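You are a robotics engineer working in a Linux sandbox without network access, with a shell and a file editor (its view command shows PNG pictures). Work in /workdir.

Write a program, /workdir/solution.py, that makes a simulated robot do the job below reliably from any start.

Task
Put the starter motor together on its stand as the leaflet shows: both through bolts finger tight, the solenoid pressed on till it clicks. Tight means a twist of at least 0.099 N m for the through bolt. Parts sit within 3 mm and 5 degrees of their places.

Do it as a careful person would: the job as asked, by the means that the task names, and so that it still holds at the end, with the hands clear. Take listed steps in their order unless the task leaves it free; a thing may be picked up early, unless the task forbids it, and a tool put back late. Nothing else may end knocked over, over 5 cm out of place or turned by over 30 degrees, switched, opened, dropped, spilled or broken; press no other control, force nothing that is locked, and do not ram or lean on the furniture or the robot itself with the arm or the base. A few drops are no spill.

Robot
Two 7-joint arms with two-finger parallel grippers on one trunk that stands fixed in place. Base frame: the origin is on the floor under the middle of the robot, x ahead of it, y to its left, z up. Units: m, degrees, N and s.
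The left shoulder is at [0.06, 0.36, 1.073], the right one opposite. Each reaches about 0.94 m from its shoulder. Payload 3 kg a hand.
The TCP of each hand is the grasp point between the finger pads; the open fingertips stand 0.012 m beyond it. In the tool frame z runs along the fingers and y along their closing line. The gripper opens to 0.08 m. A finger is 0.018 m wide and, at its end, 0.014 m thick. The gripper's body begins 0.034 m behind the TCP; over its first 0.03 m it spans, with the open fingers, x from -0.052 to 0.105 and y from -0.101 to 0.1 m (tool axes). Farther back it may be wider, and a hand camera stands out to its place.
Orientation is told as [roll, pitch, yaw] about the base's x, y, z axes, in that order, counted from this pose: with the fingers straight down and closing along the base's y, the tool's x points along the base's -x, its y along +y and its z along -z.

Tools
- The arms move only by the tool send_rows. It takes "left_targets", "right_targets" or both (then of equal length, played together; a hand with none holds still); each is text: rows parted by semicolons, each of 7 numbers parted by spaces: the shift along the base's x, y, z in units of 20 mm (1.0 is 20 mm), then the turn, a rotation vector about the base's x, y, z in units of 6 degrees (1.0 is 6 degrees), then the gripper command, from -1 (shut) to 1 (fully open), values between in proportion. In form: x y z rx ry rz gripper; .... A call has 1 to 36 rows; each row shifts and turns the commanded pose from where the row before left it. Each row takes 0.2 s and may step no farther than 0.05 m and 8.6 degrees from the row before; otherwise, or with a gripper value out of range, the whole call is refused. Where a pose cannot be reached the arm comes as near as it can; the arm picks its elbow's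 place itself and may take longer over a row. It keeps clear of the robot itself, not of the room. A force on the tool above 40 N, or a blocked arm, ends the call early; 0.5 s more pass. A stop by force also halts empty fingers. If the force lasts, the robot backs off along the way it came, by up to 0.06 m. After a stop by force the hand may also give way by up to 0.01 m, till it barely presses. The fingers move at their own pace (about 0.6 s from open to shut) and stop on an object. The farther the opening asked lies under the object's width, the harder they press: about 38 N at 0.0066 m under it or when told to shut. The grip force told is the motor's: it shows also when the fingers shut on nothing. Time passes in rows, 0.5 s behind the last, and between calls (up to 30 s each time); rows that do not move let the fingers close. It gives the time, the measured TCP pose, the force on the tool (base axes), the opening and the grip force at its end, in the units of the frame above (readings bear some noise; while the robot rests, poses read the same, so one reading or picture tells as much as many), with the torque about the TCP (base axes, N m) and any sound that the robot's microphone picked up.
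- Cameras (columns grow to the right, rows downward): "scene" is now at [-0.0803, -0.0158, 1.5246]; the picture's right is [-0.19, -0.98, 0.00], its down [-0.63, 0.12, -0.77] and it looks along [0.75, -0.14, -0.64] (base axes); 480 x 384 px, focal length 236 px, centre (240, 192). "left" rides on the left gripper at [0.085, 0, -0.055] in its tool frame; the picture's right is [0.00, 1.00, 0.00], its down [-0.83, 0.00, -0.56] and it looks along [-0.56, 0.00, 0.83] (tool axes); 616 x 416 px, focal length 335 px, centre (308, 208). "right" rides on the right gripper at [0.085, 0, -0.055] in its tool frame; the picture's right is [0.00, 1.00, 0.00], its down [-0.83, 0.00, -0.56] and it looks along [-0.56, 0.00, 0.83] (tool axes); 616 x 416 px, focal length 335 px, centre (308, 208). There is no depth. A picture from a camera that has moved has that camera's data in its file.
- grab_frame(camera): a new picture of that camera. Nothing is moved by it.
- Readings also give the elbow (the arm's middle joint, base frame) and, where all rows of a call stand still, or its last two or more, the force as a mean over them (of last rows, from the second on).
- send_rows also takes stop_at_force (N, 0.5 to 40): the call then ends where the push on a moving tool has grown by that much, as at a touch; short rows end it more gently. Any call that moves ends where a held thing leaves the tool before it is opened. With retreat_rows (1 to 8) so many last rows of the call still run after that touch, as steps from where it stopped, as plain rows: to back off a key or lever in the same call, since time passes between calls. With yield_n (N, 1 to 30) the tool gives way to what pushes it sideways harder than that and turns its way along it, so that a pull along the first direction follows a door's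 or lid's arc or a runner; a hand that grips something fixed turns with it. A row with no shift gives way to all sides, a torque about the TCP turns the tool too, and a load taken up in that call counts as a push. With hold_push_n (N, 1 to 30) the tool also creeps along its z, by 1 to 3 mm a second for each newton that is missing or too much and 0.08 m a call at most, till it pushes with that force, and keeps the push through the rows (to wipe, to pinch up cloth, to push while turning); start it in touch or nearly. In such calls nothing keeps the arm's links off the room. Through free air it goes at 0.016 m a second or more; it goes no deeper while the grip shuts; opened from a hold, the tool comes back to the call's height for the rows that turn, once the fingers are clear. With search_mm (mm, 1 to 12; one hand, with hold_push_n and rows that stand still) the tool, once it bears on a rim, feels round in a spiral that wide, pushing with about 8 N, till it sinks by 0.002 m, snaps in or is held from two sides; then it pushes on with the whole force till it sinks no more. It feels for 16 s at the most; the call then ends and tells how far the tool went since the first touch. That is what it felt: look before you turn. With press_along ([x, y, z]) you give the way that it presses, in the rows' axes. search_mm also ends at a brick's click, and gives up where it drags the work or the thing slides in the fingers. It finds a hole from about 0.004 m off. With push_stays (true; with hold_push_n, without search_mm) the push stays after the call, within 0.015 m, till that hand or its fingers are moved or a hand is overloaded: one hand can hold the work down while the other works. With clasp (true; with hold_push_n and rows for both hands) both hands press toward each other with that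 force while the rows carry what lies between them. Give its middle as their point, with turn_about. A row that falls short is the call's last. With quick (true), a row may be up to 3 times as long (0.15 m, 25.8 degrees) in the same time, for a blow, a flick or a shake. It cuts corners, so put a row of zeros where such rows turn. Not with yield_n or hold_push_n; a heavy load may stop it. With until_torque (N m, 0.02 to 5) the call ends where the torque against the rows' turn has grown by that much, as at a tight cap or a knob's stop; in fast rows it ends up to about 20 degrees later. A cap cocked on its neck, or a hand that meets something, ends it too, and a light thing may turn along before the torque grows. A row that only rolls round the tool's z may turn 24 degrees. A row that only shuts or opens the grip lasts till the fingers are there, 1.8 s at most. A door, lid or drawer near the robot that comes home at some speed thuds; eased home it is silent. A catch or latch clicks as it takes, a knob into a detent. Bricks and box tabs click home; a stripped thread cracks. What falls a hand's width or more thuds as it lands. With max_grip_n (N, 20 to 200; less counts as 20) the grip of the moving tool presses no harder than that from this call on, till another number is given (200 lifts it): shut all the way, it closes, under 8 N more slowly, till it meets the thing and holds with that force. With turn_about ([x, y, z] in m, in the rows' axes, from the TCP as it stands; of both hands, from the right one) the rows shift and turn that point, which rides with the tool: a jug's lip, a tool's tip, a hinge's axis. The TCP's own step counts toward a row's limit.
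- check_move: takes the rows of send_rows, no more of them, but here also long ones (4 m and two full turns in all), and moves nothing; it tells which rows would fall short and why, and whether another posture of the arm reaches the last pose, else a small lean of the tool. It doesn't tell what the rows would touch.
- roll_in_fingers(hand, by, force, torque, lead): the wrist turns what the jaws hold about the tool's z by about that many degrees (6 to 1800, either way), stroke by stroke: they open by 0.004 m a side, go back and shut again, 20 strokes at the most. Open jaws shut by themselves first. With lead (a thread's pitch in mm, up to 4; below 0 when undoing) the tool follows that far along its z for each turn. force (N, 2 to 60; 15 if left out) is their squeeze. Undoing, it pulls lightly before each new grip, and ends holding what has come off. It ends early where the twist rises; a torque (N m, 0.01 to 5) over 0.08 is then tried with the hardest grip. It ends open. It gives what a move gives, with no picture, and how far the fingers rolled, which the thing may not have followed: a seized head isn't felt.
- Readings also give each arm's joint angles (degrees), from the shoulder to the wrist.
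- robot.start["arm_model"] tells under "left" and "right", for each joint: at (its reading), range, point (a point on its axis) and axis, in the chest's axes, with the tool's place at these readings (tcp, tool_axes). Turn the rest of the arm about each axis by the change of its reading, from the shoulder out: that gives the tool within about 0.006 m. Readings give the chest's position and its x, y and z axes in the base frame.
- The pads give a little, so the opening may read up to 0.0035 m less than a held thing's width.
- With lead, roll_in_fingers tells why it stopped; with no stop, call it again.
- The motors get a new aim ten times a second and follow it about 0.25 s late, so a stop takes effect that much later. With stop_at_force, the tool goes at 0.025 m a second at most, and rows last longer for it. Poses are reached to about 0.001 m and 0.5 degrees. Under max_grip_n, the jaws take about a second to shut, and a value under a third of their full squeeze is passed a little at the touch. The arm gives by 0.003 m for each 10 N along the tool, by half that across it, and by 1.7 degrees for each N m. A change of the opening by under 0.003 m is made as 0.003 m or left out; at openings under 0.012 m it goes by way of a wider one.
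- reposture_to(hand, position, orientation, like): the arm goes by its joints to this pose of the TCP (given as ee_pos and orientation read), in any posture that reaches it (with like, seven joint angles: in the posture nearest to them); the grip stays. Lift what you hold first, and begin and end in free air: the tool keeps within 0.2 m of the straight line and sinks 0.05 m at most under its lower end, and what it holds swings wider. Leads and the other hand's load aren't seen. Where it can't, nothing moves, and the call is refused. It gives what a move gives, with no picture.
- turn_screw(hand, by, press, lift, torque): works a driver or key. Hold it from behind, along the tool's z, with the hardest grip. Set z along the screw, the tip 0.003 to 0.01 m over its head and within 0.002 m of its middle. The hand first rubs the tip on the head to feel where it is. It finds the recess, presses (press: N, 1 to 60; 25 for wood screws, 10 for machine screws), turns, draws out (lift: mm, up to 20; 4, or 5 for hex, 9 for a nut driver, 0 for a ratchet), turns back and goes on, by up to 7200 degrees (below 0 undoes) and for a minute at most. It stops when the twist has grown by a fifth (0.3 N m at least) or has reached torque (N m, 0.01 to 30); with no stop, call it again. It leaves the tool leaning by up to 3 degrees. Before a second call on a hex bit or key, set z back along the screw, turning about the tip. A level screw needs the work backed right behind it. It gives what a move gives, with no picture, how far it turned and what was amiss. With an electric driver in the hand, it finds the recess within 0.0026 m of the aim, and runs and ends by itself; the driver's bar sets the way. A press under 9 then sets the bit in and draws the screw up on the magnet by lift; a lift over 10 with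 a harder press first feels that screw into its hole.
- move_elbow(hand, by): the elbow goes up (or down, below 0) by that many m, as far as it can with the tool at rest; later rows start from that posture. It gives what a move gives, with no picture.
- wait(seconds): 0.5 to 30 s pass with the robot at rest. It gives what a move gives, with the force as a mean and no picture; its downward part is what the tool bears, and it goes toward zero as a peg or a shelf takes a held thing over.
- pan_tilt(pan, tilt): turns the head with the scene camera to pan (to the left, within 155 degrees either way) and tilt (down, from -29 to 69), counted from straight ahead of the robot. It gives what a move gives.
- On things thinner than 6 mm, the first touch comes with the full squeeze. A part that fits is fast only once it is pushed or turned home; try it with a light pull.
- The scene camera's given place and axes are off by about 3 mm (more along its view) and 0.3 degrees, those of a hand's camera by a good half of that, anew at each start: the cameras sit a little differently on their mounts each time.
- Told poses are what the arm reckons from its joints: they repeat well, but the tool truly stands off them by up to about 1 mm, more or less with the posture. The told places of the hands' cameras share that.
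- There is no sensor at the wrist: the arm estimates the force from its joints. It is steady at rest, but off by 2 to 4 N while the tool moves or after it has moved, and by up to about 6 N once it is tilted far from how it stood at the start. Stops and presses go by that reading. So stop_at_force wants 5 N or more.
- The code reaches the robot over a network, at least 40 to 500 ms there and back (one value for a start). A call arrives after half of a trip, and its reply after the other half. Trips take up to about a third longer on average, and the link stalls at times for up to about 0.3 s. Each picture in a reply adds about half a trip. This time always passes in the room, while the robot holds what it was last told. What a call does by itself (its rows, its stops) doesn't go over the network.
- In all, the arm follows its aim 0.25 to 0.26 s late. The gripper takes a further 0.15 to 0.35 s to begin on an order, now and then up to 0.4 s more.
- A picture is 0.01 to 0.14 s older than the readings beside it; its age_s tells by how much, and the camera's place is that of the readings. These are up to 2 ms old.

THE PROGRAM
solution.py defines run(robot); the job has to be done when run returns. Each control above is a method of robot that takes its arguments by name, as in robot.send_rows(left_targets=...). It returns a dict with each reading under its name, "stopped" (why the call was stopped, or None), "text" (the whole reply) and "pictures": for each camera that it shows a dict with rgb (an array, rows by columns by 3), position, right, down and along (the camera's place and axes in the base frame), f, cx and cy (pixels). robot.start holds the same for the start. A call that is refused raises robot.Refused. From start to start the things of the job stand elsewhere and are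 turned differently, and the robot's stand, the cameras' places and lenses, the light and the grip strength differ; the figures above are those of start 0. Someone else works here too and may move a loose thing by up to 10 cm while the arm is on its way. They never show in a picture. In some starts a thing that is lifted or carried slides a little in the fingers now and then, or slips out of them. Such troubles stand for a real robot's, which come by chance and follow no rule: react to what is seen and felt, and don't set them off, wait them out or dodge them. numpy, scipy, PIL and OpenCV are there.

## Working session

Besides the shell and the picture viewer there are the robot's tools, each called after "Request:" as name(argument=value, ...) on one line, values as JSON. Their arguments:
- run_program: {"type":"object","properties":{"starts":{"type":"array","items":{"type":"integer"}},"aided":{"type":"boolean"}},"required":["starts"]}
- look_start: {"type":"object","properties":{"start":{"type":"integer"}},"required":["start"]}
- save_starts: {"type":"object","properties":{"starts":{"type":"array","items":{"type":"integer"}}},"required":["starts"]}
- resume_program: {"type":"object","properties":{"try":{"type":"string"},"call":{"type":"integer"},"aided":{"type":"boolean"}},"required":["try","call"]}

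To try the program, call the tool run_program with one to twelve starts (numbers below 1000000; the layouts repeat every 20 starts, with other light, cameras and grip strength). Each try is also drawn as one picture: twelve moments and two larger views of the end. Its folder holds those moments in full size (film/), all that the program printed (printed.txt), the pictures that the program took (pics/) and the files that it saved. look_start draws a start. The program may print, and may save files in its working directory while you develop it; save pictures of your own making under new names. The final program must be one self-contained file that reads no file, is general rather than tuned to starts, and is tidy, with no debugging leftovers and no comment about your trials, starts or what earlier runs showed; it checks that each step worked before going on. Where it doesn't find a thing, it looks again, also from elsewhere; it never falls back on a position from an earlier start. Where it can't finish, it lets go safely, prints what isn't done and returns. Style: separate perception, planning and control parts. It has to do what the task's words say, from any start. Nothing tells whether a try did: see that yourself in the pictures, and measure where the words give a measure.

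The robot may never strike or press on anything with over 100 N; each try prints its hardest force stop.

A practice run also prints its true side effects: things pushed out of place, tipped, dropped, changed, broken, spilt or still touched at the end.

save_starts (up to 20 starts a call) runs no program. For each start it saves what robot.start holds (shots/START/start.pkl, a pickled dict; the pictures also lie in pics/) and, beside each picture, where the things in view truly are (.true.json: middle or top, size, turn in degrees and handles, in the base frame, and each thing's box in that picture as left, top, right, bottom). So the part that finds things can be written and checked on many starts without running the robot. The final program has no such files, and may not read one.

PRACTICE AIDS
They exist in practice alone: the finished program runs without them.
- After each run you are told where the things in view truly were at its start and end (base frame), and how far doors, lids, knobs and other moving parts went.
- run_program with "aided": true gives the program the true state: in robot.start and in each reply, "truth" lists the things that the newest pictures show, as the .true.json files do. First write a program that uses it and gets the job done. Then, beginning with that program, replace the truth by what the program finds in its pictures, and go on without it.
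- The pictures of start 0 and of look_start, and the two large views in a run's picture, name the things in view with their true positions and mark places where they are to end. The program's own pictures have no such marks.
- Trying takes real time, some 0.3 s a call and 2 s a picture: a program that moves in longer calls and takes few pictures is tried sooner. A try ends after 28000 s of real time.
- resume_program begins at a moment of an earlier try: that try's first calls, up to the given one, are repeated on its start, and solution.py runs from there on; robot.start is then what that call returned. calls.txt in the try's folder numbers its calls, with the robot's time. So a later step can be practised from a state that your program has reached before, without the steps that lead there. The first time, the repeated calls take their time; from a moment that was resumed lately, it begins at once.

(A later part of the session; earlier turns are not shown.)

```bash
cd /workdir && cat src/b_shapes.py src/b_tparts.py
```

```text
# =============================================================================
# Part models
# =============================================================================

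class Shape:
    """A solid made of turned bodies with parallel axes.

    Each body is (x, y, profile) in mm. A profile lists (radius, height) from
    the bottom, up the outside and down the bore; a corner with a third entry
    is one that does not show as a clean edge. `lines` are further straight
    edges, each given by its two ends. `period` is the turn after which the
    solid looks the same; 0 for a round one.
    """

    def __init__(self, *bodies, lines=(), period=0.0):
        faces, rims = [], []
        for x, y, profile in bodies:
            for a, b in zip(profile, profile[1:] + profile[:1]):
                if a[0] > 0 or b[0] > 0:
                    faces.append((x, y, a[0], a[1], b[0], b[1] + (0.02 if a[1] == b[1] else 0.0)))
                if a[0] > 0 and len(a) == 2:
                    rims.append((x, y, a[0], a[1]))
        self.bodies, self.lines, self.period = bodies, MM * np.reshape(lines, (-1, 2, 3)), period
        self.faces, self.rims = MM * np.array(faces), MM * np.array(rims)
        self.height = float(self.faces[:, 3].max())
        self.radius = float((np.hypot(self.faces[:, 0], self.faces[:, 1]) + self.faces[:, 2]).max())
        self.middle = UP * (self.height + self.faces[:, 3].min()) / 2

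    def edges(self, eye, spacing):
        """Points and tangents along all rims and along the outlines seen from `eye`."""
        points, tangents = [], []
        for x, y, radius, z in self.rims:
            angles = np.linspace(0, 2 * np.pi, max(6, int(2 * np.pi * radius / spacing)), endpoint=False)
            cos, sin, zero = np.cos(angles), np.sin(angles), 0 * angles
            points.append(np.stack([x + radius * cos, y + radius * sin, z + zero], -1))
            tangents.append(np.stack([-sin, cos, zero], -1))
        for start, end in self.lines:
            count = max(2, int(np.linalg.norm(end - start) / spacing))
            points.append(start + (np.arange(count)[:, None] + 0.5) / count * (end - start))
            tangents.append(np.tile(unit(end - start), (count, 1)))
        for x, y, r0, z0, r1, z1 in self.faces[self.faces[:, 5] - self.faces[:, 3] > 2.9 * MM]:
            ratio = (r0 + (r1 - r0) * (eye[2] - z0) / (z1 - z0)) / max(np.hypot(eye[0] - x, eye[1] - y), MM)
            if abs(ratio) < 1:
                foreshortening = np.linalg.norm(unit(eye - [x, y, z0])[:2])
                count = max(1, int((z1 - z0) * foreshortening / spacing))
                share = (np.arange(count)[:, None] + 0.5) / count
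                for side in (-1, 1):
                    angle = np.arctan2(eye[1] - y, eye[0] - x) + side * np.arccos(ratio)
                    outward = np.array([np.cos(angle), np.sin(angle), 0.0])
                    low, high = [x, y, z0] + r0 * outward, [x, y, z1] + r1 * outward
                    points.append(low + share * (high - low))
                    tangents.append(np.tile(unit(high - low), (count, 1)))
        return np.concatenate(points), np.concatenate(tangents)

    @cached_property
    def outlines(self):
        """Points just inside and just outside the main body's outline, counted from its middle.

        They are seen from the side of the x axis, at every fifth degree from the top down.
        """
        body, table = Shape(self.bodies[0]), []
        for angle in np.arange(0.0, 180.1, 5.0):
            eye = self.middle + rotation([0.0, angle, 0.0]) @ UP * 0.25
            points, tangents = body.edges(eye, self.radius / 20)
            across = 1.6 * MM * unit(np.cross(tangents, points - eye))
            first, second = (body.hides(2 * (points + side * across) - eye, eye) for side in (1, -1))
            inward = across * np.where(first, 1, -1)[:, None]
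            pairs = np.stack([points + inward, points - inward])[:, first != second]
            table.append(pairs[:, np.linspace(0, pairs.shape[1] - 1, 40).astype(int)] - self.middle)
        return np.array(table)

    @cached_property
    def girths(self):
        """Points along the axis, a millimetre apart, and the main body's width at each."""
        _, _, r0, z0, r1, z1 = Shape(self.bodies[0]).faces.T
        heights = np.arange(z0.min() + MM / 2, z1.max(), MM)[:, None]
        share = (heights - z0) / (z1 - z0)
        return UP * heights, 2 * np.where((share >= 0) & (share <= 1), r0 + share * (r1 - r0), 0.0).max(1)

    @cached_property
    def skin(self):
        """Points all over the surface but for the bores, under a centimetre apart."""
        rings = {(x, y, *ring) for x, y, r0, z0, r1, z1 in self.faces if z1 > z0
                 for ring in np.linspace([r0, z0], [r1, z1], 2 + int(np.hypot(r1 - r0, z1 - z0) / 0.008)).round(4).tolist()}
        return np.concatenate([circle(r, z, 4 + int(r / MM)) + [x, y, 0.0] for x, y, r, z in sorted(rings)])

    def spots(self, count):
        """Points spread evenly over the solid, a little under its skin."""
        x, y, r0, z0, r1, z1 = self.faces.T
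        areas = np.cumsum((r0 + r1) * np.hypot(r1 - r0, z1 - z0))
        serial = np.arange(count) + 0.5
        face = np.searchsorted(areas, serial / count * areas[-1])
        share, angle = serial * 0.7549 % 1, serial * 2.39996
        radius = np.maximum(r0[face] + share * (r1 - r0)[face] - 1.5 * MM, 0.0)
        points = np.stack([x[face] + radius * np.cos(angle), y[face] + radius * np.sin(angle),
                           z0[face] + share * (z1 - z0)[face]], -1)
        return self.middle + (points - self.middle) * [1.0, 1.0, 0.9]

    def circles(self, count=12):
        """For each face, points round its two ends."""
        angles = 2 * np.pi * np.arange(count) / count
        return np.array([[[x + r * np.cos(a), y + r * np.sin(a), z] for r, z in ((r0, z0), (r1, z1)) for a in angles]
                         for x, y, r0, z0, r1, z1 in self.faces])

    def hits(self, starts, directions):
        """Distance along each ray to each face; infinite where the ray misses it."""
        x, y, r0, z0, r1, z1 = self.faces.T
        slope = (r1 - r0) / (z1 - z0)
        px, py, pz = starts[:, :1] - x, starts[:, 1:2] - y, starts[:, 2:] - z0
        dx, dy, dz = directions[:, :1], directions[:, 1:2], directions[:, 2:]
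        radius = r0 + slope * pz
        a = dx * dx + dy * dy - (slope * dz) ** 2
        b = px * dx + py * dy - radius * slope * dz
        square = b * b - a * (px * px + py * py - radius * radius)
        root = np.sqrt(np.maximum(square, 0.0))
        nearest = np.full(square.shape, np.inf)
        for sign in (-1, 1):
            t = (sign * root - b) / np.where(np.abs(a) < 1e-12, 1e-12, a)
            share = (pz + t * dz) / (z1 - z0)
            valid = (square > 0) & (t > 0.5 * MM) & (share >= 0) & (share <= 1)
            nearest = np.where(valid, np.minimum(t, nearest), nearest)
        return nearest

    def hides(self, points, eye):
        """Which points the solid hides from `eye`."""
        return np.isfinite(self.hits(points, unit(eye - points))).any(-1)


SOFT = "no clean edge"
PIN_CIRCLE = 14.25
BOLT_CIRCLE = 41.0
SOLENOID_OFFSET = -58.0


def around(radius, count, profile):
    angles = 2 * np.pi * np.arange(count) / count
    return [(radius * np.cos(a), radius * np.sin(a), profile) for a in angles]


def repeated(count, *lines):
    return [np.array(line) @ about_z(360.0 * i / count) for i in range(count) for line in lines]


MAIN_BORE = (0, 0, [(34, -30, SOFT), (34, 4), (31.7, 4), (30.5, 2.5), (30.5, -0.9), (22.9, -0.9), (20.8, -2.9),
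                    (20.8, -30, SOFT)])
HOUSING_BORE = Shape(MAIN_BORE)
HOUSING = Shape(
    MAIN_BORE,
    (0, SOLENOID_OFFSET, [(26, -34, SOFT), (26, 4), (23.7, 4), (22.5, 2.5), (22.5, -1), (6, -1), (4.5, -2.6),
                          (4.5, -34, SOFT)]),
    *around(BOLT_CIRCLE, 2, [(8.5, -34, SOFT), (8.5, 4), (5.5, 4), (3.1, 1.8), (3.1, -34, SOFT)]), period=360)

LUGS = Shape(*[(x, y, [(0, -40), (13, -40), (13, -24), (0, -24)]) for x, y in ((47, 27), (-47, 27), (36, 18), (-36, 18))])

PINION = Shape((0, 0, [(12, 0, SOFT), (12, 14, SOFT), (18.3, 14), (19.8, 16), (19.8, 32.2), (18.3, 34), (13, 34),
                       (13, 46), (8.7, 46), (6.4, 44), (6.4, 0)]))

RING = Shape((0, 0, [(30, 1), (30, 24.5), (22, 24.5, SOFT), (22, 4.8, SOFT), (8.2, 4.8), (6.5, 3.4), (6.5, 0)]))

CARRIER = Shape((0, 0, [(0, 0), (6, 0, SOFT), (6, 73, SOFT), (20.75, 73), (20.75, 77), (0, 77)]),
                *around(PIN_CIRCLE, 3, [(0, 77), (2.75, 77), (2.75, 88, SOFT), (1.3, 91), (0, 91)]), period=120)

PLANET = Shape((0, 0, [(8.8, 0), (8.8, 13), (3.05, 13), (3.05, 0, SOFT)]))

GEAR_COVER = Shape((0, 0, [(33.5, 0), (33.5, 10.3), (31.7, 10.3), (30.5, 8.6), (30.5, 6.5), (11, 6.5), (11, 18.5),
                           (8, 18.5), (6.3, 16.6), (6.3, 0, SOFT)]))

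ARMATURE = Shape((0, 0, [(0, 0), (5.5, 0, SOFT), (5.5, 28, SOFT), (17, 28, SOFT), (21, 36, SOFT), (22.9, 38), (22.9, 70),
                         (21, 70, SOFT), (16, 77.5, SOFT), (12.7, 77.5), (12.7, 94), (4.5, 94), (4.5, 103.2),
                         (2.9, 105.5), (0, 105.5)]))

YOKE = Shape((0, 0, [(30, 1.6), (30, 67.6), (26.8, 68.2), (26.8, 0, SOFT)]))

BRUSH_HOLDER = Shape((0, 0, [(23.5, 0), (23.5, 4, SOFT), (30, 4), (30, 7), (23, 7), (23, 16), (13.5, 16),
                             (13.5, 0, SOFT)]),
                     lines=repeated(4, [(14.5, 5, 16.3), (22, 5, 16.3)], [(14.5, -5, 16.3), (22, -5, 16.3)]), period=90)

END_COVER = Shape((0, 0, [(26.4, 0), (30, 0), (30, 20), (11, 20), (11, 28.7), (9, 30.5), (0, 30.5), (0, 15), (24.5, 15, SOFT),
                          (24.5, 2)]),
                  *around(BOLT_CIRCLE, 2, [(8.5, 7), (8.5, 23), (4.9, 23), (3.3, 21.3), (3.3, 7, SOFT)]), period=180)

HEAD_PROFILE = [(7.85, 124.1), (7.85, 125.8), *[(6.4, z, SOFT) for z in (125.8, 128, 130.5, 133, 135)], (0, 135)]
HEXAGON = repeated(6, [(-3.75, 6.5, 135), (3.75, 6.5, 135)], [(7.5, 0, 127), (7.5, 0, 134)])
BOLT = Shape((0, 0, [(0, 0), (1.5, 0, SOFT), (2.5, 1.2), (2.5, 18), (2.5, 124.1, SOFT), *HEAD_PROFILE]),
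             lines=HEXAGON, period=60)
BOLT_HEAD_ONLY = Shape((0, 0, [(0, 124.1), *HEAD_PROFILE]), lines=HEXAGON, period=60)
BOLT_HEAD, BOLT_THREAD = 130 * MM, 18 * MM
THREAD_PITCH, THREAD_TRAVEL = 1.0 * MM, 5.1 * MM

PLUNGER = Shape((0, 0, [(0, 0), (3.5, 0, SOFT), (3.5, 15, SOFT), (10, 15), (10, 47.5), (8, 49.7), (0, 49.7)]))

SOLENOID = Shape((0, 0, [(12.3, 0), (21.8, 1.5), (21.8, 49), (20.9, 49, SOFT), (20.9, 59.4), (18, 63), (0, 63), (0, 36),
                         (10.5, 36, SOFT), (10.5, 2, SOFT)]),
                 *around(11, 2, [(0, 63), (5.6, 63, SOFT), (5.6, 66), (3.7, 66, SOFT), (3.7, 74.4), (0, 74.4)]), period=180)

REVERSIBLE = (PLANET, YOKE)

# Colours as (warmth, hue, brightness) against the table's blue, with their tolerances.
TABLE_BLUE = ((0.0, 0.0, 0.0), (0.14, 0.08, 0.8))
STAND_RED = ((1.4, 0.36, -0.8), (0.45, 0.14, 0.9))
BRASS = ((1.2, -0.2, -0.5), (0.42, 0.11, 0.9))
BROWN = ((1.15, 0.02, -0.5), (0.35, 0.09, 0.8))
COPPER = ((1.45, 0.12, -0.8), (0.5, 0.12, 0.8))
CREAM = ((0.56, -0.05, 0.45), (0.2, 0.06, 0.45))
ALUMINIUM = ((0.46, 0.01, 0.1), (0.18, 0.06, 0.55))
BLACK = ((0.42, 0.03, -1.2), (0.32, 0.09, 0.6))
OLIVE = ((0.65, -0.1, -0.5), (0.28, 0.08, 0.5))

COLOURS = {HOUSING: [ALUMINIUM], PINION: [BLACK, ALUMINIUM], RING: [CREAM], CARRIER: [BLACK, ALUMINIUM],
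           PLANET: [BRASS], GEAR_COVER: [BRASS], ARMATURE: [BLACK, COPPER, ALUMINIUM], YOKE: [BLACK],
           BRUSH_HOLDER: [BROWN, BRASS], END_COVER: [ALUMINIUM], BOLT: [BRASS, OLIVE], PLUNGER: [ALUMINIUM],
           SOLENOID: [BLACK, OLIVE, BRASS, COPPER]}


# The stand's two plates and the housing's lugs in the housing's frame: middle, half sizes and top.
STAND_PLATES = MM * np.array([[0, 0, 69, 96, -76], [0, -16, 57, 80, -40], [0, 27, 60, 11, -28]])
TABLE_UNDER_HOUSING = 87 * MM
RACK_FLOOR = 5 * MM
STANDING_TILT = 10.0


def rack_shape(depth):
    """The piece of wooden rack round a part that stands so deep in it."""
    return Shape((0, 0, [(0, -RACK_FLOOR / MM), (30, -RACK_FLOOR / MM), (30, depth / MM), (0, depth / MM)]))


@dataclass(eq=False)
class Part:
    """One piece of the motor: how it is gripped, where it belongs and where it is.

    `width` is what the jaws close on and `tips` the height on the part of the
    fingers' lowest point. `seat` is the place of its foot in the frame of its
    `base`, and `entry` the height over that place at which it first meets
    anything. A part that the fingers cannot follow into its bore is let go
    `short` of its seat. A `keyed` part has to be turned as in the leaflet. A
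    part that cannot stand on its own is kept so deep in a `rack`. A part that has
    left its `last_place` unseen is astray and may lie any way up.
    """
    name: str
    shape: Shape
    width: float = 0.0
    tips: float = 0.0
    base: "Part" = None
    seat: tuple = (0.0, 0.0, 0.0)
    entry: float = 0.0
    short: float = 0.0
    keyed: bool = False
    rack: float = 0.0
    pose: Pose = None
    installed: bool = False
    last_place: np.ndarray = None

    @property
    def astray(self):
        return self.last_place is not None

    @property
    def middle(self):
        return self.pose.apply(self.shape.middle)

    def lose(self):
        self.last_place = self.middle if self.pose else self.last_place
        self.pose, self.installed = None, False


def leaflet():
    """The housing and the parts that go on it, in the leaflet's order."""
    def part(name, shape, base, width, tips, seat, entry, short=0.0, rack=0.0, keyed=False):
        return Part(name, shape, MM * width, MM * tips, base, MM * np.array(seat, float), MM * entry, MM * short,
                    keyed, MM * rack)

    housing = Part("nose housing", HOUSING, installed=True)
    pinion = part("pinion drive", PINION, housing, 26, 39.5, (0, 0, -48), 52, short=14)
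    ring = part("ring gear", RING, housing, 60, 11, (0, 0, -1), 5)
    carrier = part("planet carrier", CARRIER, ring, 41.5, 71.5, (0, 0, -68.2), 93, short=22.5, rack=30, keyed=True)
    # A planet is aimed a little inside its pin: the pin's point guides it, whereas the ring's rim would stop it.
    planets = [part("planet gear", PLANET, carrier, 17, 8, (x, y, 77), 16, short=9) for x, y, _ in around(PIN_CIRCLE - 0.6, 3, ())]
    gear_cover = part("gear cover", GEAR_COVER, ring, 22, 11.3, (0, 0, 21), 5)
    armature = part("armature", ARMATURE, gear_cover, 25.4, 79.5, (0, 0, -9.7), 29, rack=30)
    yoke = part("field yoke", YOKE, gear_cover, 60, 54, (0, 0, 5.3), 90)
    brushes = part("brush holder", BRUSH_HOLDER, yoke, 46, 8.5, (0, 0, 64.4), 26, keyed=True)
    end_cover = part("end cover", END_COVER, brushes, 22, 21.5, (0, 0, 7), 18, keyed=True)
    bolts = [part("through bolt", BOLT, end_cover, 13, 127, (x, 0, -96), 121.5, short=0.4, rack=15) for x in (BOLT_CIRCLE, -BOLT_CIRCLE)]
    plunger = part("solenoid plunger", PLUNGER, housing, 20, 32, (0, SOLENOID_OFFSET, -17), 22, rack=15)
    solenoid = part("solenoid", SOLENOID, housing, 42, 42, (0, SOLENOID_OFFSET, -1), 37, keyed=True)
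    return housing, [pinion, ring, carrier, *planets, gear_cover, armature, yoke, brushes, end_cover, *bolts,
                     plunger, solenoid]
```

```bash
cd /workdir && cat src/d_planning.py
```

```text
# =============================================================================
# Planning
# =============================================================================

ARM_REACH = 0.712
WRIST_BACK, WRIST_OFFSET = 0.207, 0.088
FULL_OPENING = 0.08
JAW_MARGIN, RELEASE_MARGIN = 0.014, 0.01
HOVER, STANDOFF = 0.05, 0.13
LOOKOUT_HEIGHT = 0.24
ELBOW_ROOM, HAND_SPAN = 0.003, 0.16
HEADINGS = np.arange(-180.0, 180.0, 7.5)
LEANS = (0.0, 6.0, 12.0, 17.0, 22.0, 26.0, 30.0, 34.0, 38.0, 42.0)
BACKWARD_LEANS = (-10.0, -20.0, -30.0)
FREE_LEANS = (-55.0, -45.0, -35.0, -20.0, 0.0, 15.0, 25.0, 35.0)
TOP_GRIP_TILT = 35.0

# Palm, camera, its bracket and wrist as boxes in the tool frame.
BODY_BOXES = MM * np.array([[[-52, -103, -64], [24, 103, -34]], [[-52, -103, -105], [31, 103, -60]],
                            [[72, -17, -80], [105, 17, -47]], [[24, -17, -85], [72, 17, -55]],
                            [[-50, -50, -250], [50, 50, -105]]])


def box_surface(low, high, spacing):
    axes = [np.linspace(a, b, max(2, int(np.ceil((b - a) / spacing)) + 1)) for a, b in zip(low, high)]
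    points = np.stack(np.meshgrid(*axes), -1).reshape(-1, 3)
    return points[(np.isclose(points, low) | np.isclose(points, high)).sum(1) >= 1]


BODY_POINTS = np.concatenate([box_surface(*box, 0.018) for box in BODY_BOXES])
FINGER_POINTS = np.concatenate([box_surface(low + MM, high - MM, 0.009) for low, high in FINGER_BOXES])


def hand_points(opening):
    finger = FINGER_POINTS + [0.0, min(opening, FULL_OPENING) / 2, 0.0]
    return np.concatenate([BODY_POINTS, finger, finger * [1, -1, 1]])


def hand_gap(points, opening, retreat=0.0):
    """How near points in the tool frame come to the hand as it draws back so far; below 0 inside it."""
    boxes = np.concatenate([BODY_BOXES, FINGER_BOXES + [0.0, min(opening, FULL_OPENING) / 2, 0.0]])
    folded = np.stack([points[:, 0], np.abs(points[:, 1]), points[:, 2]])
    low, high = (boxes[:, 0] - UP * retreat).T[..., None], boxes[:, 1].T[..., None]
    return float(np.maximum(low - folded[:, None], folded[:, None] - high).max(0).min())


def stretch(shoulder, tool):
    """The distance from shoulder to wrist that a tool pose needs."""
    arm = tool.local(shoulder) + [0.0, 0.0, WRIST_BACK]
    return float(np.hypot(np.hypot(arm[0], arm[1]) - WRIST_OFFSET, arm[2]))


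def swing(shoulder, tool):
    """How far the wrist is wound from where the camera looks away from the shoulder."""
    return wrap(Pose(R=tool.R @ TOOL_DOWN).yaw - bearing(tool.p - shoulder))


class Obstacles:
    """What is known on the bench, but for some parts, as upright columns with rounded boxes for footprints."""

    def __init__(self, bench, *without):
        self.columns = []
        housing = bench.housing.pose
        self.add((0.0, 0.0), bench.table if housing else 0.0, half=(2.0, 2.0))
        for x, y, half_x, half_y, top in STAND_PLATES if housing else ():
            centre = housing.apply([x, y, top])
            self.add(centre, centre[2], half=(half_x, half_y), yaw=housing.yaw)
        for part in bench.known(*without):
            (self.add_standing if part.pose.tilt < STANDING_TILT else self.add_fallen)(part.shape, part.pose)
        self.columns = np.array(self.columns)

    def add(self, centre, top, radius=0.0, half=(0.0, 0.0), yaw=0.0):
        self.columns.append((centre[0], centre[1], *half, np.radians(yaw), radius, top))

    def add_standing(self, shape, pose):
        corners = shape.faces[:, :4]
        for x, y, radius, z in corners:
            same = (corners[:, 0] == x) & (corners[:, 1] == y)
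            if (same & (corners[:, 2] >= radius) & (corners[:, 3] >= z)).sum() == 1:
                centre = pose.apply([x, y, z])
                self.add(centre, centre[2] + radius * np.sin(np.radians(pose.tilt)), radius)

    def add_fallen(self, shape, pose):
        points = pose.apply(shape.skin)
        points = points[np.argsort(-points[:, 2])]
        for point in points[np.unique(np.rint(points[:, :2] / 0.01), axis=0, return_index=True)[1]]:
            self.add(point, point[2], 0.006)

    def gaps(self, points):
        """For each point and column: the distance beside the column and the height over it."""
        x, y, half_x, half_y, yaw, radius, top = self.columns.T
        dx, dy = points[:, :1] - x, points[:, 1:2] - y
        beside = np.hypot(np.maximum(np.abs(dx * np.cos(yaw) + dy * np.sin(yaw)) - half_x, 0),
                          np.maximum(np.abs(dy * np.cos(yaw) - dx * np.sin(yaw)) - half_y, 0)) - radius
        return beside, points[:, 2:] - top

    def low(self, points):
        return points[points[:, 2] < self.columns[:, -1].max() + 0.03]

    def clearances(self, points):
        """How near the points come to each column, up to 3 cm."""
        return np.maximum(*self.gaps(self.low(points))).min(0, initial=0.03)

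    def lift_needed(self, points, margin):
        beside, over = self.gaps(self.low(points))
        return float(np.where(beside < margin, margin - over, 0.0).max(initial=0.0))


def stance_cost(hand, tool, rise, points, obstacles, least_room=0.0):
    """How unfavourable a tool pose is, with the way down to it from `rise` above."""
    reach = max(stretch(hand.shoulder, tool.raised(height)) for height in (0.0, rise))
    wound = swing(hand.shoulder, tool) * np.sign(hand.shoulder[1])
    if reach > ARM_REACH or not -150 < wound < 112:
        return np.inf
    room = obstacles.clearances(tool.apply(points))
    if room.min() < least_room:
        return np.inf
    crowding = 4000 * np.maximum(0.008 - room, 0.0) + 150 * (0.03 - room)
    return 0.004 * wound ** 2 + 1000 * max(reach - 0.695, 0.0) + crowding.sum()


# ---- Lookouts and routes ----------------------------------------------------

def stand_lookouts(wide):
    """Tool poses high over the bench, from which to look for the stand."""
    places = [(0.56, y, 1.13) for y in (0.4, 0.1, -0.2, -0.5)] if wide else [(0.6, y, 1.06) for y in (0.12, -0.1, -0.32)]
    return [Pose(place, tool_attitude(0.0, -10.0)) for place in places]


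def lookout(bench, x, y, heading=0.0):
    return Pose([x, y, bench.table + LOOKOUT_HEIGHT], tool_attitude(heading, -15.0))


def bench_lookouts(bench, wide):
    """Tool poses from which to look for parts; the wide ones look from the sides and farther out."""
    if wide:
        stances = [(0.6, 0.42, 0), (0.56, 0.2, 0), (0.74, 0.3, -50), (0.58, -0.05, 0), (0.76, -0.3, 50), (0.56, -0.3, 0),
                   (0.66, -0.45, 0)]
    else:
        stances = [(0.62, 0.22, 0), (0.72, 0.22, 0), (0.72, 0.0, 0), (0.62, 0.0, 0), (0.62, -0.22, 0), (0.72, -0.22, 0)]
    return [lookout(bench, x, bench.housing.pose.p[1] + y, heading) for x, y, heading in stances]


def close_lookout(place, distance, hand, turn, obstacles):
    """A tool pose from which the hand's camera sees a place from nearby, as steeply as the arm's reach allows."""
    tools = []
    for lean in (0.0, 10.0, 20.0, 30.0):
        tool = Pose(place, tool_attitude(bearing(place - hand.shoulder) + turn, lean)) @ Pose([0.01, 0.0, -distance])
        tools.append(tool.raised(obstacles.lift_needed(tool.apply(hand_points(FULL_OPENING)), 0.03)))
    return min(tools, key=lambda tool: max(stretch(hand.shoulder, tool), ARM_REACH))


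def between(start, goal, share):
    turn = rotation(share * rotation_vector(goal.R @ start.R.T))
    return Pose(start.p + share * (goal.p - start.p), turn @ start.R)


def sweep(start, goal, shoulder, count):
    """Tool poses along the straight way from start to goal, turning the way that the wrist can follow."""
    first, last = (bearing(pose.p - shoulder) + swing(shoulder, pose) for pose in (start, goal))
    aligned = Pose(goal.p, about_z(first - last) @ goal.R)
    poses = {share: between(start, aligned, share) for share in np.linspace(0.0, 1.0, count + 1)}
    return [pose.turned(about_z(share * (last - first)), pose.p) for share, pose in poses.items()]


def plan_route(start, goal, shoulder, points, obstacles, laden):
    """Waypoints up, across and down that keep the given points of the hand clear; a load is carried low."""
    rough = sweep(start, goal, shoulder, 4)
    angle = sum(np.linalg.norm(rotation_vector(b.R @ a.R.T)) for a, b in zip(rough, rough[1:]))
    count = int(max(np.linalg.norm(goal.p - start.p) / 0.035, angle / 8.0)) + 1
    way = sweep(start, goal, shoulder, 3 * count)
    if laden:
        way = [start] + [pose.raised(min(start.p[2], goal.p[2]) - pose.p[2]) for pose in way[1:-1]] + [goal]
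    lifts = np.array([obstacles.lift_needed(pose.apply(points), 0.018 if laden else 0.03) for pose in way])
    needed = np.where(lifts > 0, lifts + [pose.p[2] for pose in way], 0.0)
    heights = np.array([max(way[i].p[2], needed[max(i - 3, 0):i + 4].max()) for i in range(0, len(way), 3)])
    heights = np.minimum(np.maximum.accumulate(heights), np.maximum.accumulate(heights[::-1])[::-1])
    return [pose.raised(height - pose.p[2]) for pose, height in zip(way[::3], heights)] + [goal]


# ---- Standing parts ---------------------------------------------------------

@dataclass
class Transfer:
    """One carry of a part.

    The hand closes across `width` in the tool pose `pick`, having come from the
    direction `back`, and carries the part to the tool pose `place`. That is the
    part's seat, unless it is put `aside` on the table or handed `onward`.
    """
    part: Part
    hand: "Hand"
    pick: Pose
    back: np.ndarray
    width: float
    cost: float
    place: Pose = None
    aside: bool = False
    onward: "Transfer" = None

    @property
    def held(self):
        return self.pick.inverse() @ self.part.pose

    def following(self, before, after):
        """The same transfer for a part that has turned out to be a little off its expected pose."""
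        pivot = UP * before.local(self.pick.p)[2]
        turn = aligning(before.R[:, 2], after.R[:, 2])
        pick = self.pick.turned(turn, before.apply(pivot)).shifted(after.apply(pivot) - before.apply(pivot))
        return replace(self, pick=pick, back=turn @ self.back)

    def grips_like(self, other):
        return (self.hand is other.hand and np.linalg.norm(self.pick.p - other.pick.p) < 0.015
                and np.linalg.norm(self.pick.R - other.pick.R) < 0.2)

    def outline(self):
        """Tool poses along the whole way of the hand, from where it is."""
        stops = [self.hand.aim, self.pick.shifted(self.back * HOVER), self.pick, self.place.raised(HOVER), self.place]
        return [pose for start, goal in zip(stops, stops[1:]) for pose in sweep(start, goal, self.hand.shoulder, 4)[1:]]


def cheapest(plans):
    return sorted((plan for plan in plans if np.isfinite(plan.cost)), key=lambda plan: plan.cost)


def top_grip(part, place, heading, lean):
    """The tool pose that grips the part from its top when it stands at `place`."""
    tips_under_tcp = 0.012 * np.cos(np.radians(lean)) + 0.009 * abs(np.sin(np.radians(lean)))
    return Pose(place.apply(UP * (part.tips + tips_under_tcp)), aligning(UP, place.R[:, 2]) @ tool_attitude(heading, lean))


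def top_grip_costs(part, place, rise, hand, lean, obstacles, least_room=0.0, turn=0.0):
    """The cost of the top grip on the part at `place`, for each of the headings."""
    points = hand_points(part.width + JAW_MARGIN)
    return np.array([stance_cost(hand, top_grip(part, place, heading + turn, lean), rise, points, obstacles, least_room)
                     for heading in HEADINGS])


def rise_over_seat(part):
    """How far over the place where it is let go a part is first held up for a look."""
    return max(part.entry - part.short + 0.02, 0.045)


def plan_carries(part, release, rise, hands, obstacles, least_room, leans):
    """Ways to take the part by its top and bring it to the pose in which it is let go, the best first."""
    turn = wrap(release.yaw - part.pose.yaw, part.shape.period) if part.keyed else 0.0
    plans = []
    for hand, lean in product(hands, leans):
        picks = top_grip_costs(part, part.pose, HOVER, hand, lean, obstacles, least_room)
        if np.isfinite(picks.min()):
            costs = picks[:, None] + top_grip_costs(part, release, rise, hand, lean, obstacles, turn=turn) + abs(lean)
            if part.keyed:
                further = np.abs(wrap(HEADINGS[:, None] - HEADINGS))
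                costs += np.where(np.abs(wrap(further, part.shape.period)) > 1.0, np.inf, 3 * further)
            first, last = HEADINGS[list(np.unravel_index(costs.argmin(), costs.shape))]
            plans.append(Transfer(part, hand, top_grip(part, part.pose, first, lean), part.pose.R[:, 2], part.width,
                                  costs.min(), top_grip(part, release, last + turn, lean)))
    return cheapest(plans)


def plan_installs(part, bench, hands, obstacles, least_room=ELBOW_ROOM):
    if part.pose.tilt > TOP_GRIP_TILT:
        return []
    release = bench.seat(part).raised(part.short)
    return plan_carries(part, release, rise_over_seat(part), hands, obstacles, least_room, LEANS)


def free_spots(part, bench, obstacles, near, avoid):
    """A few places on the bare table with room for the part, near one point and away from another."""
    places = bench.clear_table
    beside, over = obstacles.gaps(places)
    room = np.where(over < -MM, beside, 1.0).min(1) - part.shape.radius
    merits = (1.0 + np.minimum(room, 0.07) + np.minimum(np.linalg.norm(places - avoid, axis=1) - 0.2, 0.0)
              - 0.1 * np.linalg.norm(places - near, axis=1) + np.minimum(places[:, 0] - places[:, 0].min() - 0.05, 0.0))
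    return [place for place, _ in best_places(np.where(room > 0.025, merits, 0.0), places, 4, 0.06)]


def plan_asides(part, spot, bench, hands, obstacles):
    """Ways to take a standing part by its top and stand it on the spot."""
    if part.rack or part.pose.tilt > TOP_GRIP_TILT:
        return []
    plans = plan_carries(part, upright(spot, part.pose.yaw), HOVER, hands, obstacles, ELBOW_ROOM, LEANS + BACKWARD_LEANS)
    return [replace(plan, aside=True) for plan in plans]


# ---- Fallen parts -----------------------------------------------------------

def hand_fits(part, tool, width):
    """Whether the open hand can come down round the part, close across `width` and draw back again."""
    skin = tool.local(part.pose.apply(part.shape.skin))
    descent = np.concatenate([skin - depth * tool.R[2] for depth in (0.0, 0.012, 0.024, 0.04)])
    return (hand_gap(skin, width) > -1.2 * MM and hand_gap(skin, width + RELEASE_MARGIN, STANDOFF) > MM
            and hand_gap(descent, width + JAW_MARGIN) > 2 * MM)


def side_grip(part, attitude, height, obstacles):
    """The grip across the part's axis at some height, as (tool, width, cost); None if the hand does not fit."""
    axis_points, girths = part.shape.girths
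    tool = Pose(part.pose.apply(UP * height), attitude).advanced(-3.5 * MM)
    for _ in range(2):
        on_pad = tool.local(part.pose.apply(axis_points)) - UP * 3.5 * MM
        widths = girths[(np.abs(on_pad[:, 0]) < 8.5 * MM) & (np.abs(on_pad[:, 2]) < 7.5 * MM)]
        width = widths.max(initial=0.0)
        contact = (widths > width - 1.2 * MM).sum()
        if contact < 3:
            return None
        tool = tool.raised(obstacles.lift_needed(tool.apply(hand_points(width + JAW_MARGIN)), 2.5 * MM))
    cost = 150 / contact + 400 * abs(height - part.shape.middle[2]) + 60 * abs(attitude[2, 1])
    return (tool, width, cost) if hand_fits(part, tool, width) else None


def end_grip(part, attitude, obstacles):
    """The grip on the two ends of a part that lies on its side, in the same form."""
    skin = (part.pose.apply(part.shape.skin) - part.middle) @ attitude
    near_axis = skin[np.hypot(skin[:, 0], skin[:, 2]) < 0.014, 1]
    if not len(near_axis) or np.ptp(near_axis) > FULL_OPENING - JAW_MARGIN:
        return None
    width = np.ptp(near_axis)
    tool = Pose(part.middle + attitude[:, 1] * (near_axis.max() - width / 2), attitude).advanced(-3.5 * MM)
    lift = obstacles.lift_needed(tool.apply(hand_points(width + JAW_MARGIN)), 2.5 * MM)
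    return (tool.raised(lift), width, 60.0) if lift < 8 * MM and hand_fits(part, tool.raised(lift), width) else None


def plan_side_grips(part, hands, obstacles):
    """Ways to close the jaws on the part as it lies, the best first."""
    axis = part.pose.R[:, 2]
    level = unit(np.cross(axis, UP + [1e-3, 0.0, 0.0]))
    closings = [rotation(axis * turn) @ level for turn in HEADINGS[::4]]
    heights = np.linspace(-5 * MM, part.shape.height + 5 * MM, 12)
    grips = []
    for closing, lean in product((option for option in closings if abs(option[2]) < 0.52), FREE_LEANS):
        attitude = tool_attitude(bearing(closing) - 90.0, lean)
        grips += [(lean, side_grip(part, aligning(attitude[:, 1], closing) @ attitude, height, obstacles)) for height in heights]
    if abs(axis[2]) < 0.35:
        grips += [(lean, end_grip(part, tool_attitude(bearing(axis) + side, lean), obstacles))
                  for side, lean in product((-90.0, 90.0), FREE_LEANS)]
    plans = []
    for hand, (lean, (tool, width, cost)) in product(hands, (entry for entry in grips if entry[1])):
        cost += stance_cost(hand, tool, HOVER, hand_points(width + JAW_MARGIN), obstacles, 2 * MM) + 0.2 * abs(lean)
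        plans.append(Transfer(part, hand, tool, UP, width, cost))
    return cheapest(plans)


def varied(plans, count):
    """The first plans, leaving out those that take the part much as an earlier one does."""
    kept = []
    for plan in plans:
        if len(kept) < count and not any(plan.grips_like(other) for other in kept):
            kept.append(plan)
    return kept


def release_lean(grip, tilt, tolerance):
    """The tool's lean in which the gripped part meets the table nearest to a tilt, as (cost, lean)."""
    shape, held = grip.part.shape, grip.held
    skin, points = held.apply(shape.skin), hand_points(grip.width + RELEASE_MARGIN)
    options = [(np.inf, 0.0)]
    for lean in np.arange(-65.0, 46.0, 5.0):
        attitude = tool_attitude(0.0, lean)
        reached = Pose(R=attitude @ held.R).tilt
        miss = min(abs(reached - tilt), abs(180 - reached - tilt) if shape in REVERSIBLE else np.inf)
        if miss <= tolerance and (points @ attitude[2]).min() > (skin @ attitude[2]).min() + 2.5 * MM:
            options.append((60 * miss / tolerance + 0.2 * abs(lean), lean))
    return min(options)


def plan_set_downs(grips, spots, obstacles, tilt, tolerance):
    """Ways to put a gripped part on one of the spots with about the given tilt, the best first."""
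    leans = {id(grip): release_lean(grip, tilt, tolerance) for grip in grips}
    plans = []
    for grip in varied((grip for grip in grips if np.isfinite(leans[id(grip)][0])), 24):
        (cost, lean), shape, held = leans[id(grip)], grip.part.shape, grip.held
        points = hand_points(grip.width + RELEASE_MARGIN)
        points = np.concatenate([points, points - UP * 0.03, held.apply(shape.skin) + 5 * MM * tool_attitude(0.0, lean)[2]])
        options = []
        for spot, heading in product(spots, HEADINGS[::2]):
            pose = Pose(R=tool_attitude(heading, lean)) @ held
            place = Pose(spot - [*pose.apply(shape.middle)[:2], pose.apply(shape.skin)[:, 2].min()], tool_attitude(heading, lean))
            total = grip.cost + cost + stance_cost(grip.hand, place, HOVER, points, obstacles, 2 * MM)
            options.append(replace(grip, place=place, cost=total + 50 * flat_distance(spot, grip.pick.p), aside=True))
        plans += cheapest(options)[:1]
    return cheapest(plans)


def righting_tilt(shape):
    """The tilt from which a part that is let go on the table safely rocks upright."""
    toppling = np.degrees(np.arctan2(shape.girths[1][:3].max(), shape.height))
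    return min(toppling - 14.0, 30.0)


def meeting_pose(giver, taker, relative, place, points, obstacles):
    """The giver's tool pose for a hand-over with the taker's tool at `relative` to it, as (cost, pose)."""
    facing = aligning(unit(relative.R[:, 2] - UP), np.array([0.0, np.sign(giver.shoulder[1]), 0.0]))
    options = [(np.inf, None)]
    for pitch in HEADINGS[::2]:
        tool = Pose(place, rotation([0.0, pitch, 0.0]) @ facing)
        tools = {giver: tool, taker: tool @ relative}
        if all(pose.R[2, 2] < 0.1 and pose.R[0, 2] > -0.1 for pose in tools.values()):
            options.append((sum(stance_cost(hand, pose, 0.0, points, obstacles, 0.015) for hand, pose in tools.items()), tool))
    return min(options, key=lambda option: option[0])


def plan_landings(part, release, rise, hand, obstacles, aside):
    """Top grips on the part as it lies now with which the hand could bring it to `release`."""
    plans = []
    for lean in LEANS[::2] + BACKWARD_LEANS[1:2]:
        costs = top_grip_costs(part, release, rise, hand, lean, obstacles) + 0.3 * abs(lean)
        for turn in HEADINGS[::2]:
            misfit = np.abs(wrap(HEADINGS - release.yaw - turn, part.shape.period)) if part.keyed and not aside else 0.0
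            allowed = np.where(misfit < 4.0, costs, np.inf)
            plans.append(Transfer(part, hand, part.pose @ top_grip(part, Pose(), turn, lean), UP, part.width, allowed.min(),
                                  top_grip(part, release, HEADINGS[allowed.argmin()], lean), aside))
    return cheapest(plans)


def plan_hand_overs(grips, spots, bench, hands, obstacles):
    """Ways to pass the part to the other hand, which takes it by its top and stands it on a spot or in its seat."""
    part, plans = grips[0].part, []
    meeting = np.array([0.63, np.mean([hand.shoulder[1] for hand in hands]), bench.table + 0.2])
    for giver, taker in (hands, hands[::-1]):
        if part.rack:
            landings = plan_landings(part, bench.seat(part).raised(part.short), rise_over_seat(part), taker, obstacles, False)
        else:
            spot = min(spots, key=lambda option: flat_distance(option, taker.shoulder))
            landings = plan_landings(part, upright(spot), HOVER, taker, obstacles, True)
        for grip in varied((grip for grip in grips if grip.hand is giver), 14):
            options = []
            for landing in landings:
                relative = grip.pick.inverse() @ landing.pick
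                gap = hand_gap(relative.local(hand_points(grip.width)), part.width + JAW_MARGIN, STANDOFF)
                if gap > 4 * MM:
                    gap = min(gap, hand_gap(relative.apply(hand_points(part.width)), grip.width + RELEASE_MARGIN, STANDOFF))
                if gap > 4 * MM:
                    cost, place = meeting_pose(giver, taker, relative, meeting, hand_points(FULL_OPENING), obstacles)
                    if place:
                        onward = replace(landing, pick=place @ relative, back=-place.R @ relative.R[:, 2])
                        cost += grip.cost + landing.cost + 5000 * max(0.015 - gap, 0.0)
                        options.append(replace(grip, place=place, cost=cost, onward=onward))
            plans += cheapest(options)[:1]
    return cheapest(plans)


# ---- What to do next --------------------------------------------------------

def plan_own_steps(part, bench, hands, *without):
    """Transfers of the part that bring it nearer to its seat, the most promising first."""
    obstacles = Obstacles(bench, part, *without)
    yield from plan_installs(part, bench, hands, obstacles)[:3]
    spots = free_spots(part, bench, obstacles, part.pose.p, bench.housing.pose.p)
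    for spot in spots:
        plans = plan_asides(part, spot, bench, hands, obstacles)[:1]
        if plans and plan_installs(replace(part, pose=upright(spot, part.pose.yaw)), bench, hands, obstacles):
            yield from plans
    grips = plan_side_grips(part, hands, obstacles) if part.pose.tilt > STANDING_TILT else []
    if grips and spots:
        if not part.rack:
            yield from plan_set_downs(grips, spots, obstacles, 0.0, righting_tilt(part.shape))[:8]
        yield from plan_hand_overs(grips, spots, bench, hands, obstacles)[:8]
        spots = free_spots(part, bench, obstacles, bench.housing.pose.p * [0.8, 0.5, 1.0], part.pose.p)
        yield from plan_set_downs(grips, spots, obstacles, part.pose.tilt, 30.0)[:8]


def plan_clearing(other, avoid, bench, hands):
    """Transfers that take a part out of the way."""
    obstacles = Obstacles(bench, other)
    spots = [spot for spot in free_spots(other, bench, obstacles, other.pose.p, avoid)
             if flat_distance(spot, avoid) > flat_distance(other.middle, avoid) + 0.03]
    for spot in spots:
        yield from plan_asides(other, spot, bench, hands, obstacles)[:1]
    if spots and other.pose.tilt > STANDING_TILT:
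        yield from plan_set_downs(plan_side_grips(other, hands, obstacles), spots, obstacles, other.pose.tilt, 30.0)[:4]


def plan_steps(parts, bench, hands):
    """Transfers toward installing any one of the parts, or toward making room for that; the most promising first."""
    yield from cheapest(plan for part in parts for plan in plan_installs(part, bench, hands, Obstacles(bench, part))[:1])
    for part in parts:
        yield from plan_own_steps(part, bench, hands)
    part = parts[0]
    ends = (part.middle, bench.seat(part).p)
    crowd = [(other, min(ends, key=lambda end: flat_distance(end, other.middle))) for other in bench.loose()
             if other is not part and (not other.rack or other.pose.tilt > STANDING_TILT)]
    crowd = sorted((entry for entry in crowd if flat_distance(entry[0].middle, entry[1]) < HAND_SPAN),
                   key=lambda entry: flat_distance(entry[0].middle, entry[1]))[:4]
    for other, end in crowd:
        if any(plan_own_steps(part, bench, hands, other)):
            yield from plan_clearing(other, end, bench, hands)
    yield from plan_installs(part, bench, hands, Obstacles(bench, part), least_room=0.0)[:3]
    for other, end in crowd:
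        yield from plan_clearing(other, end, bench, hands)
```

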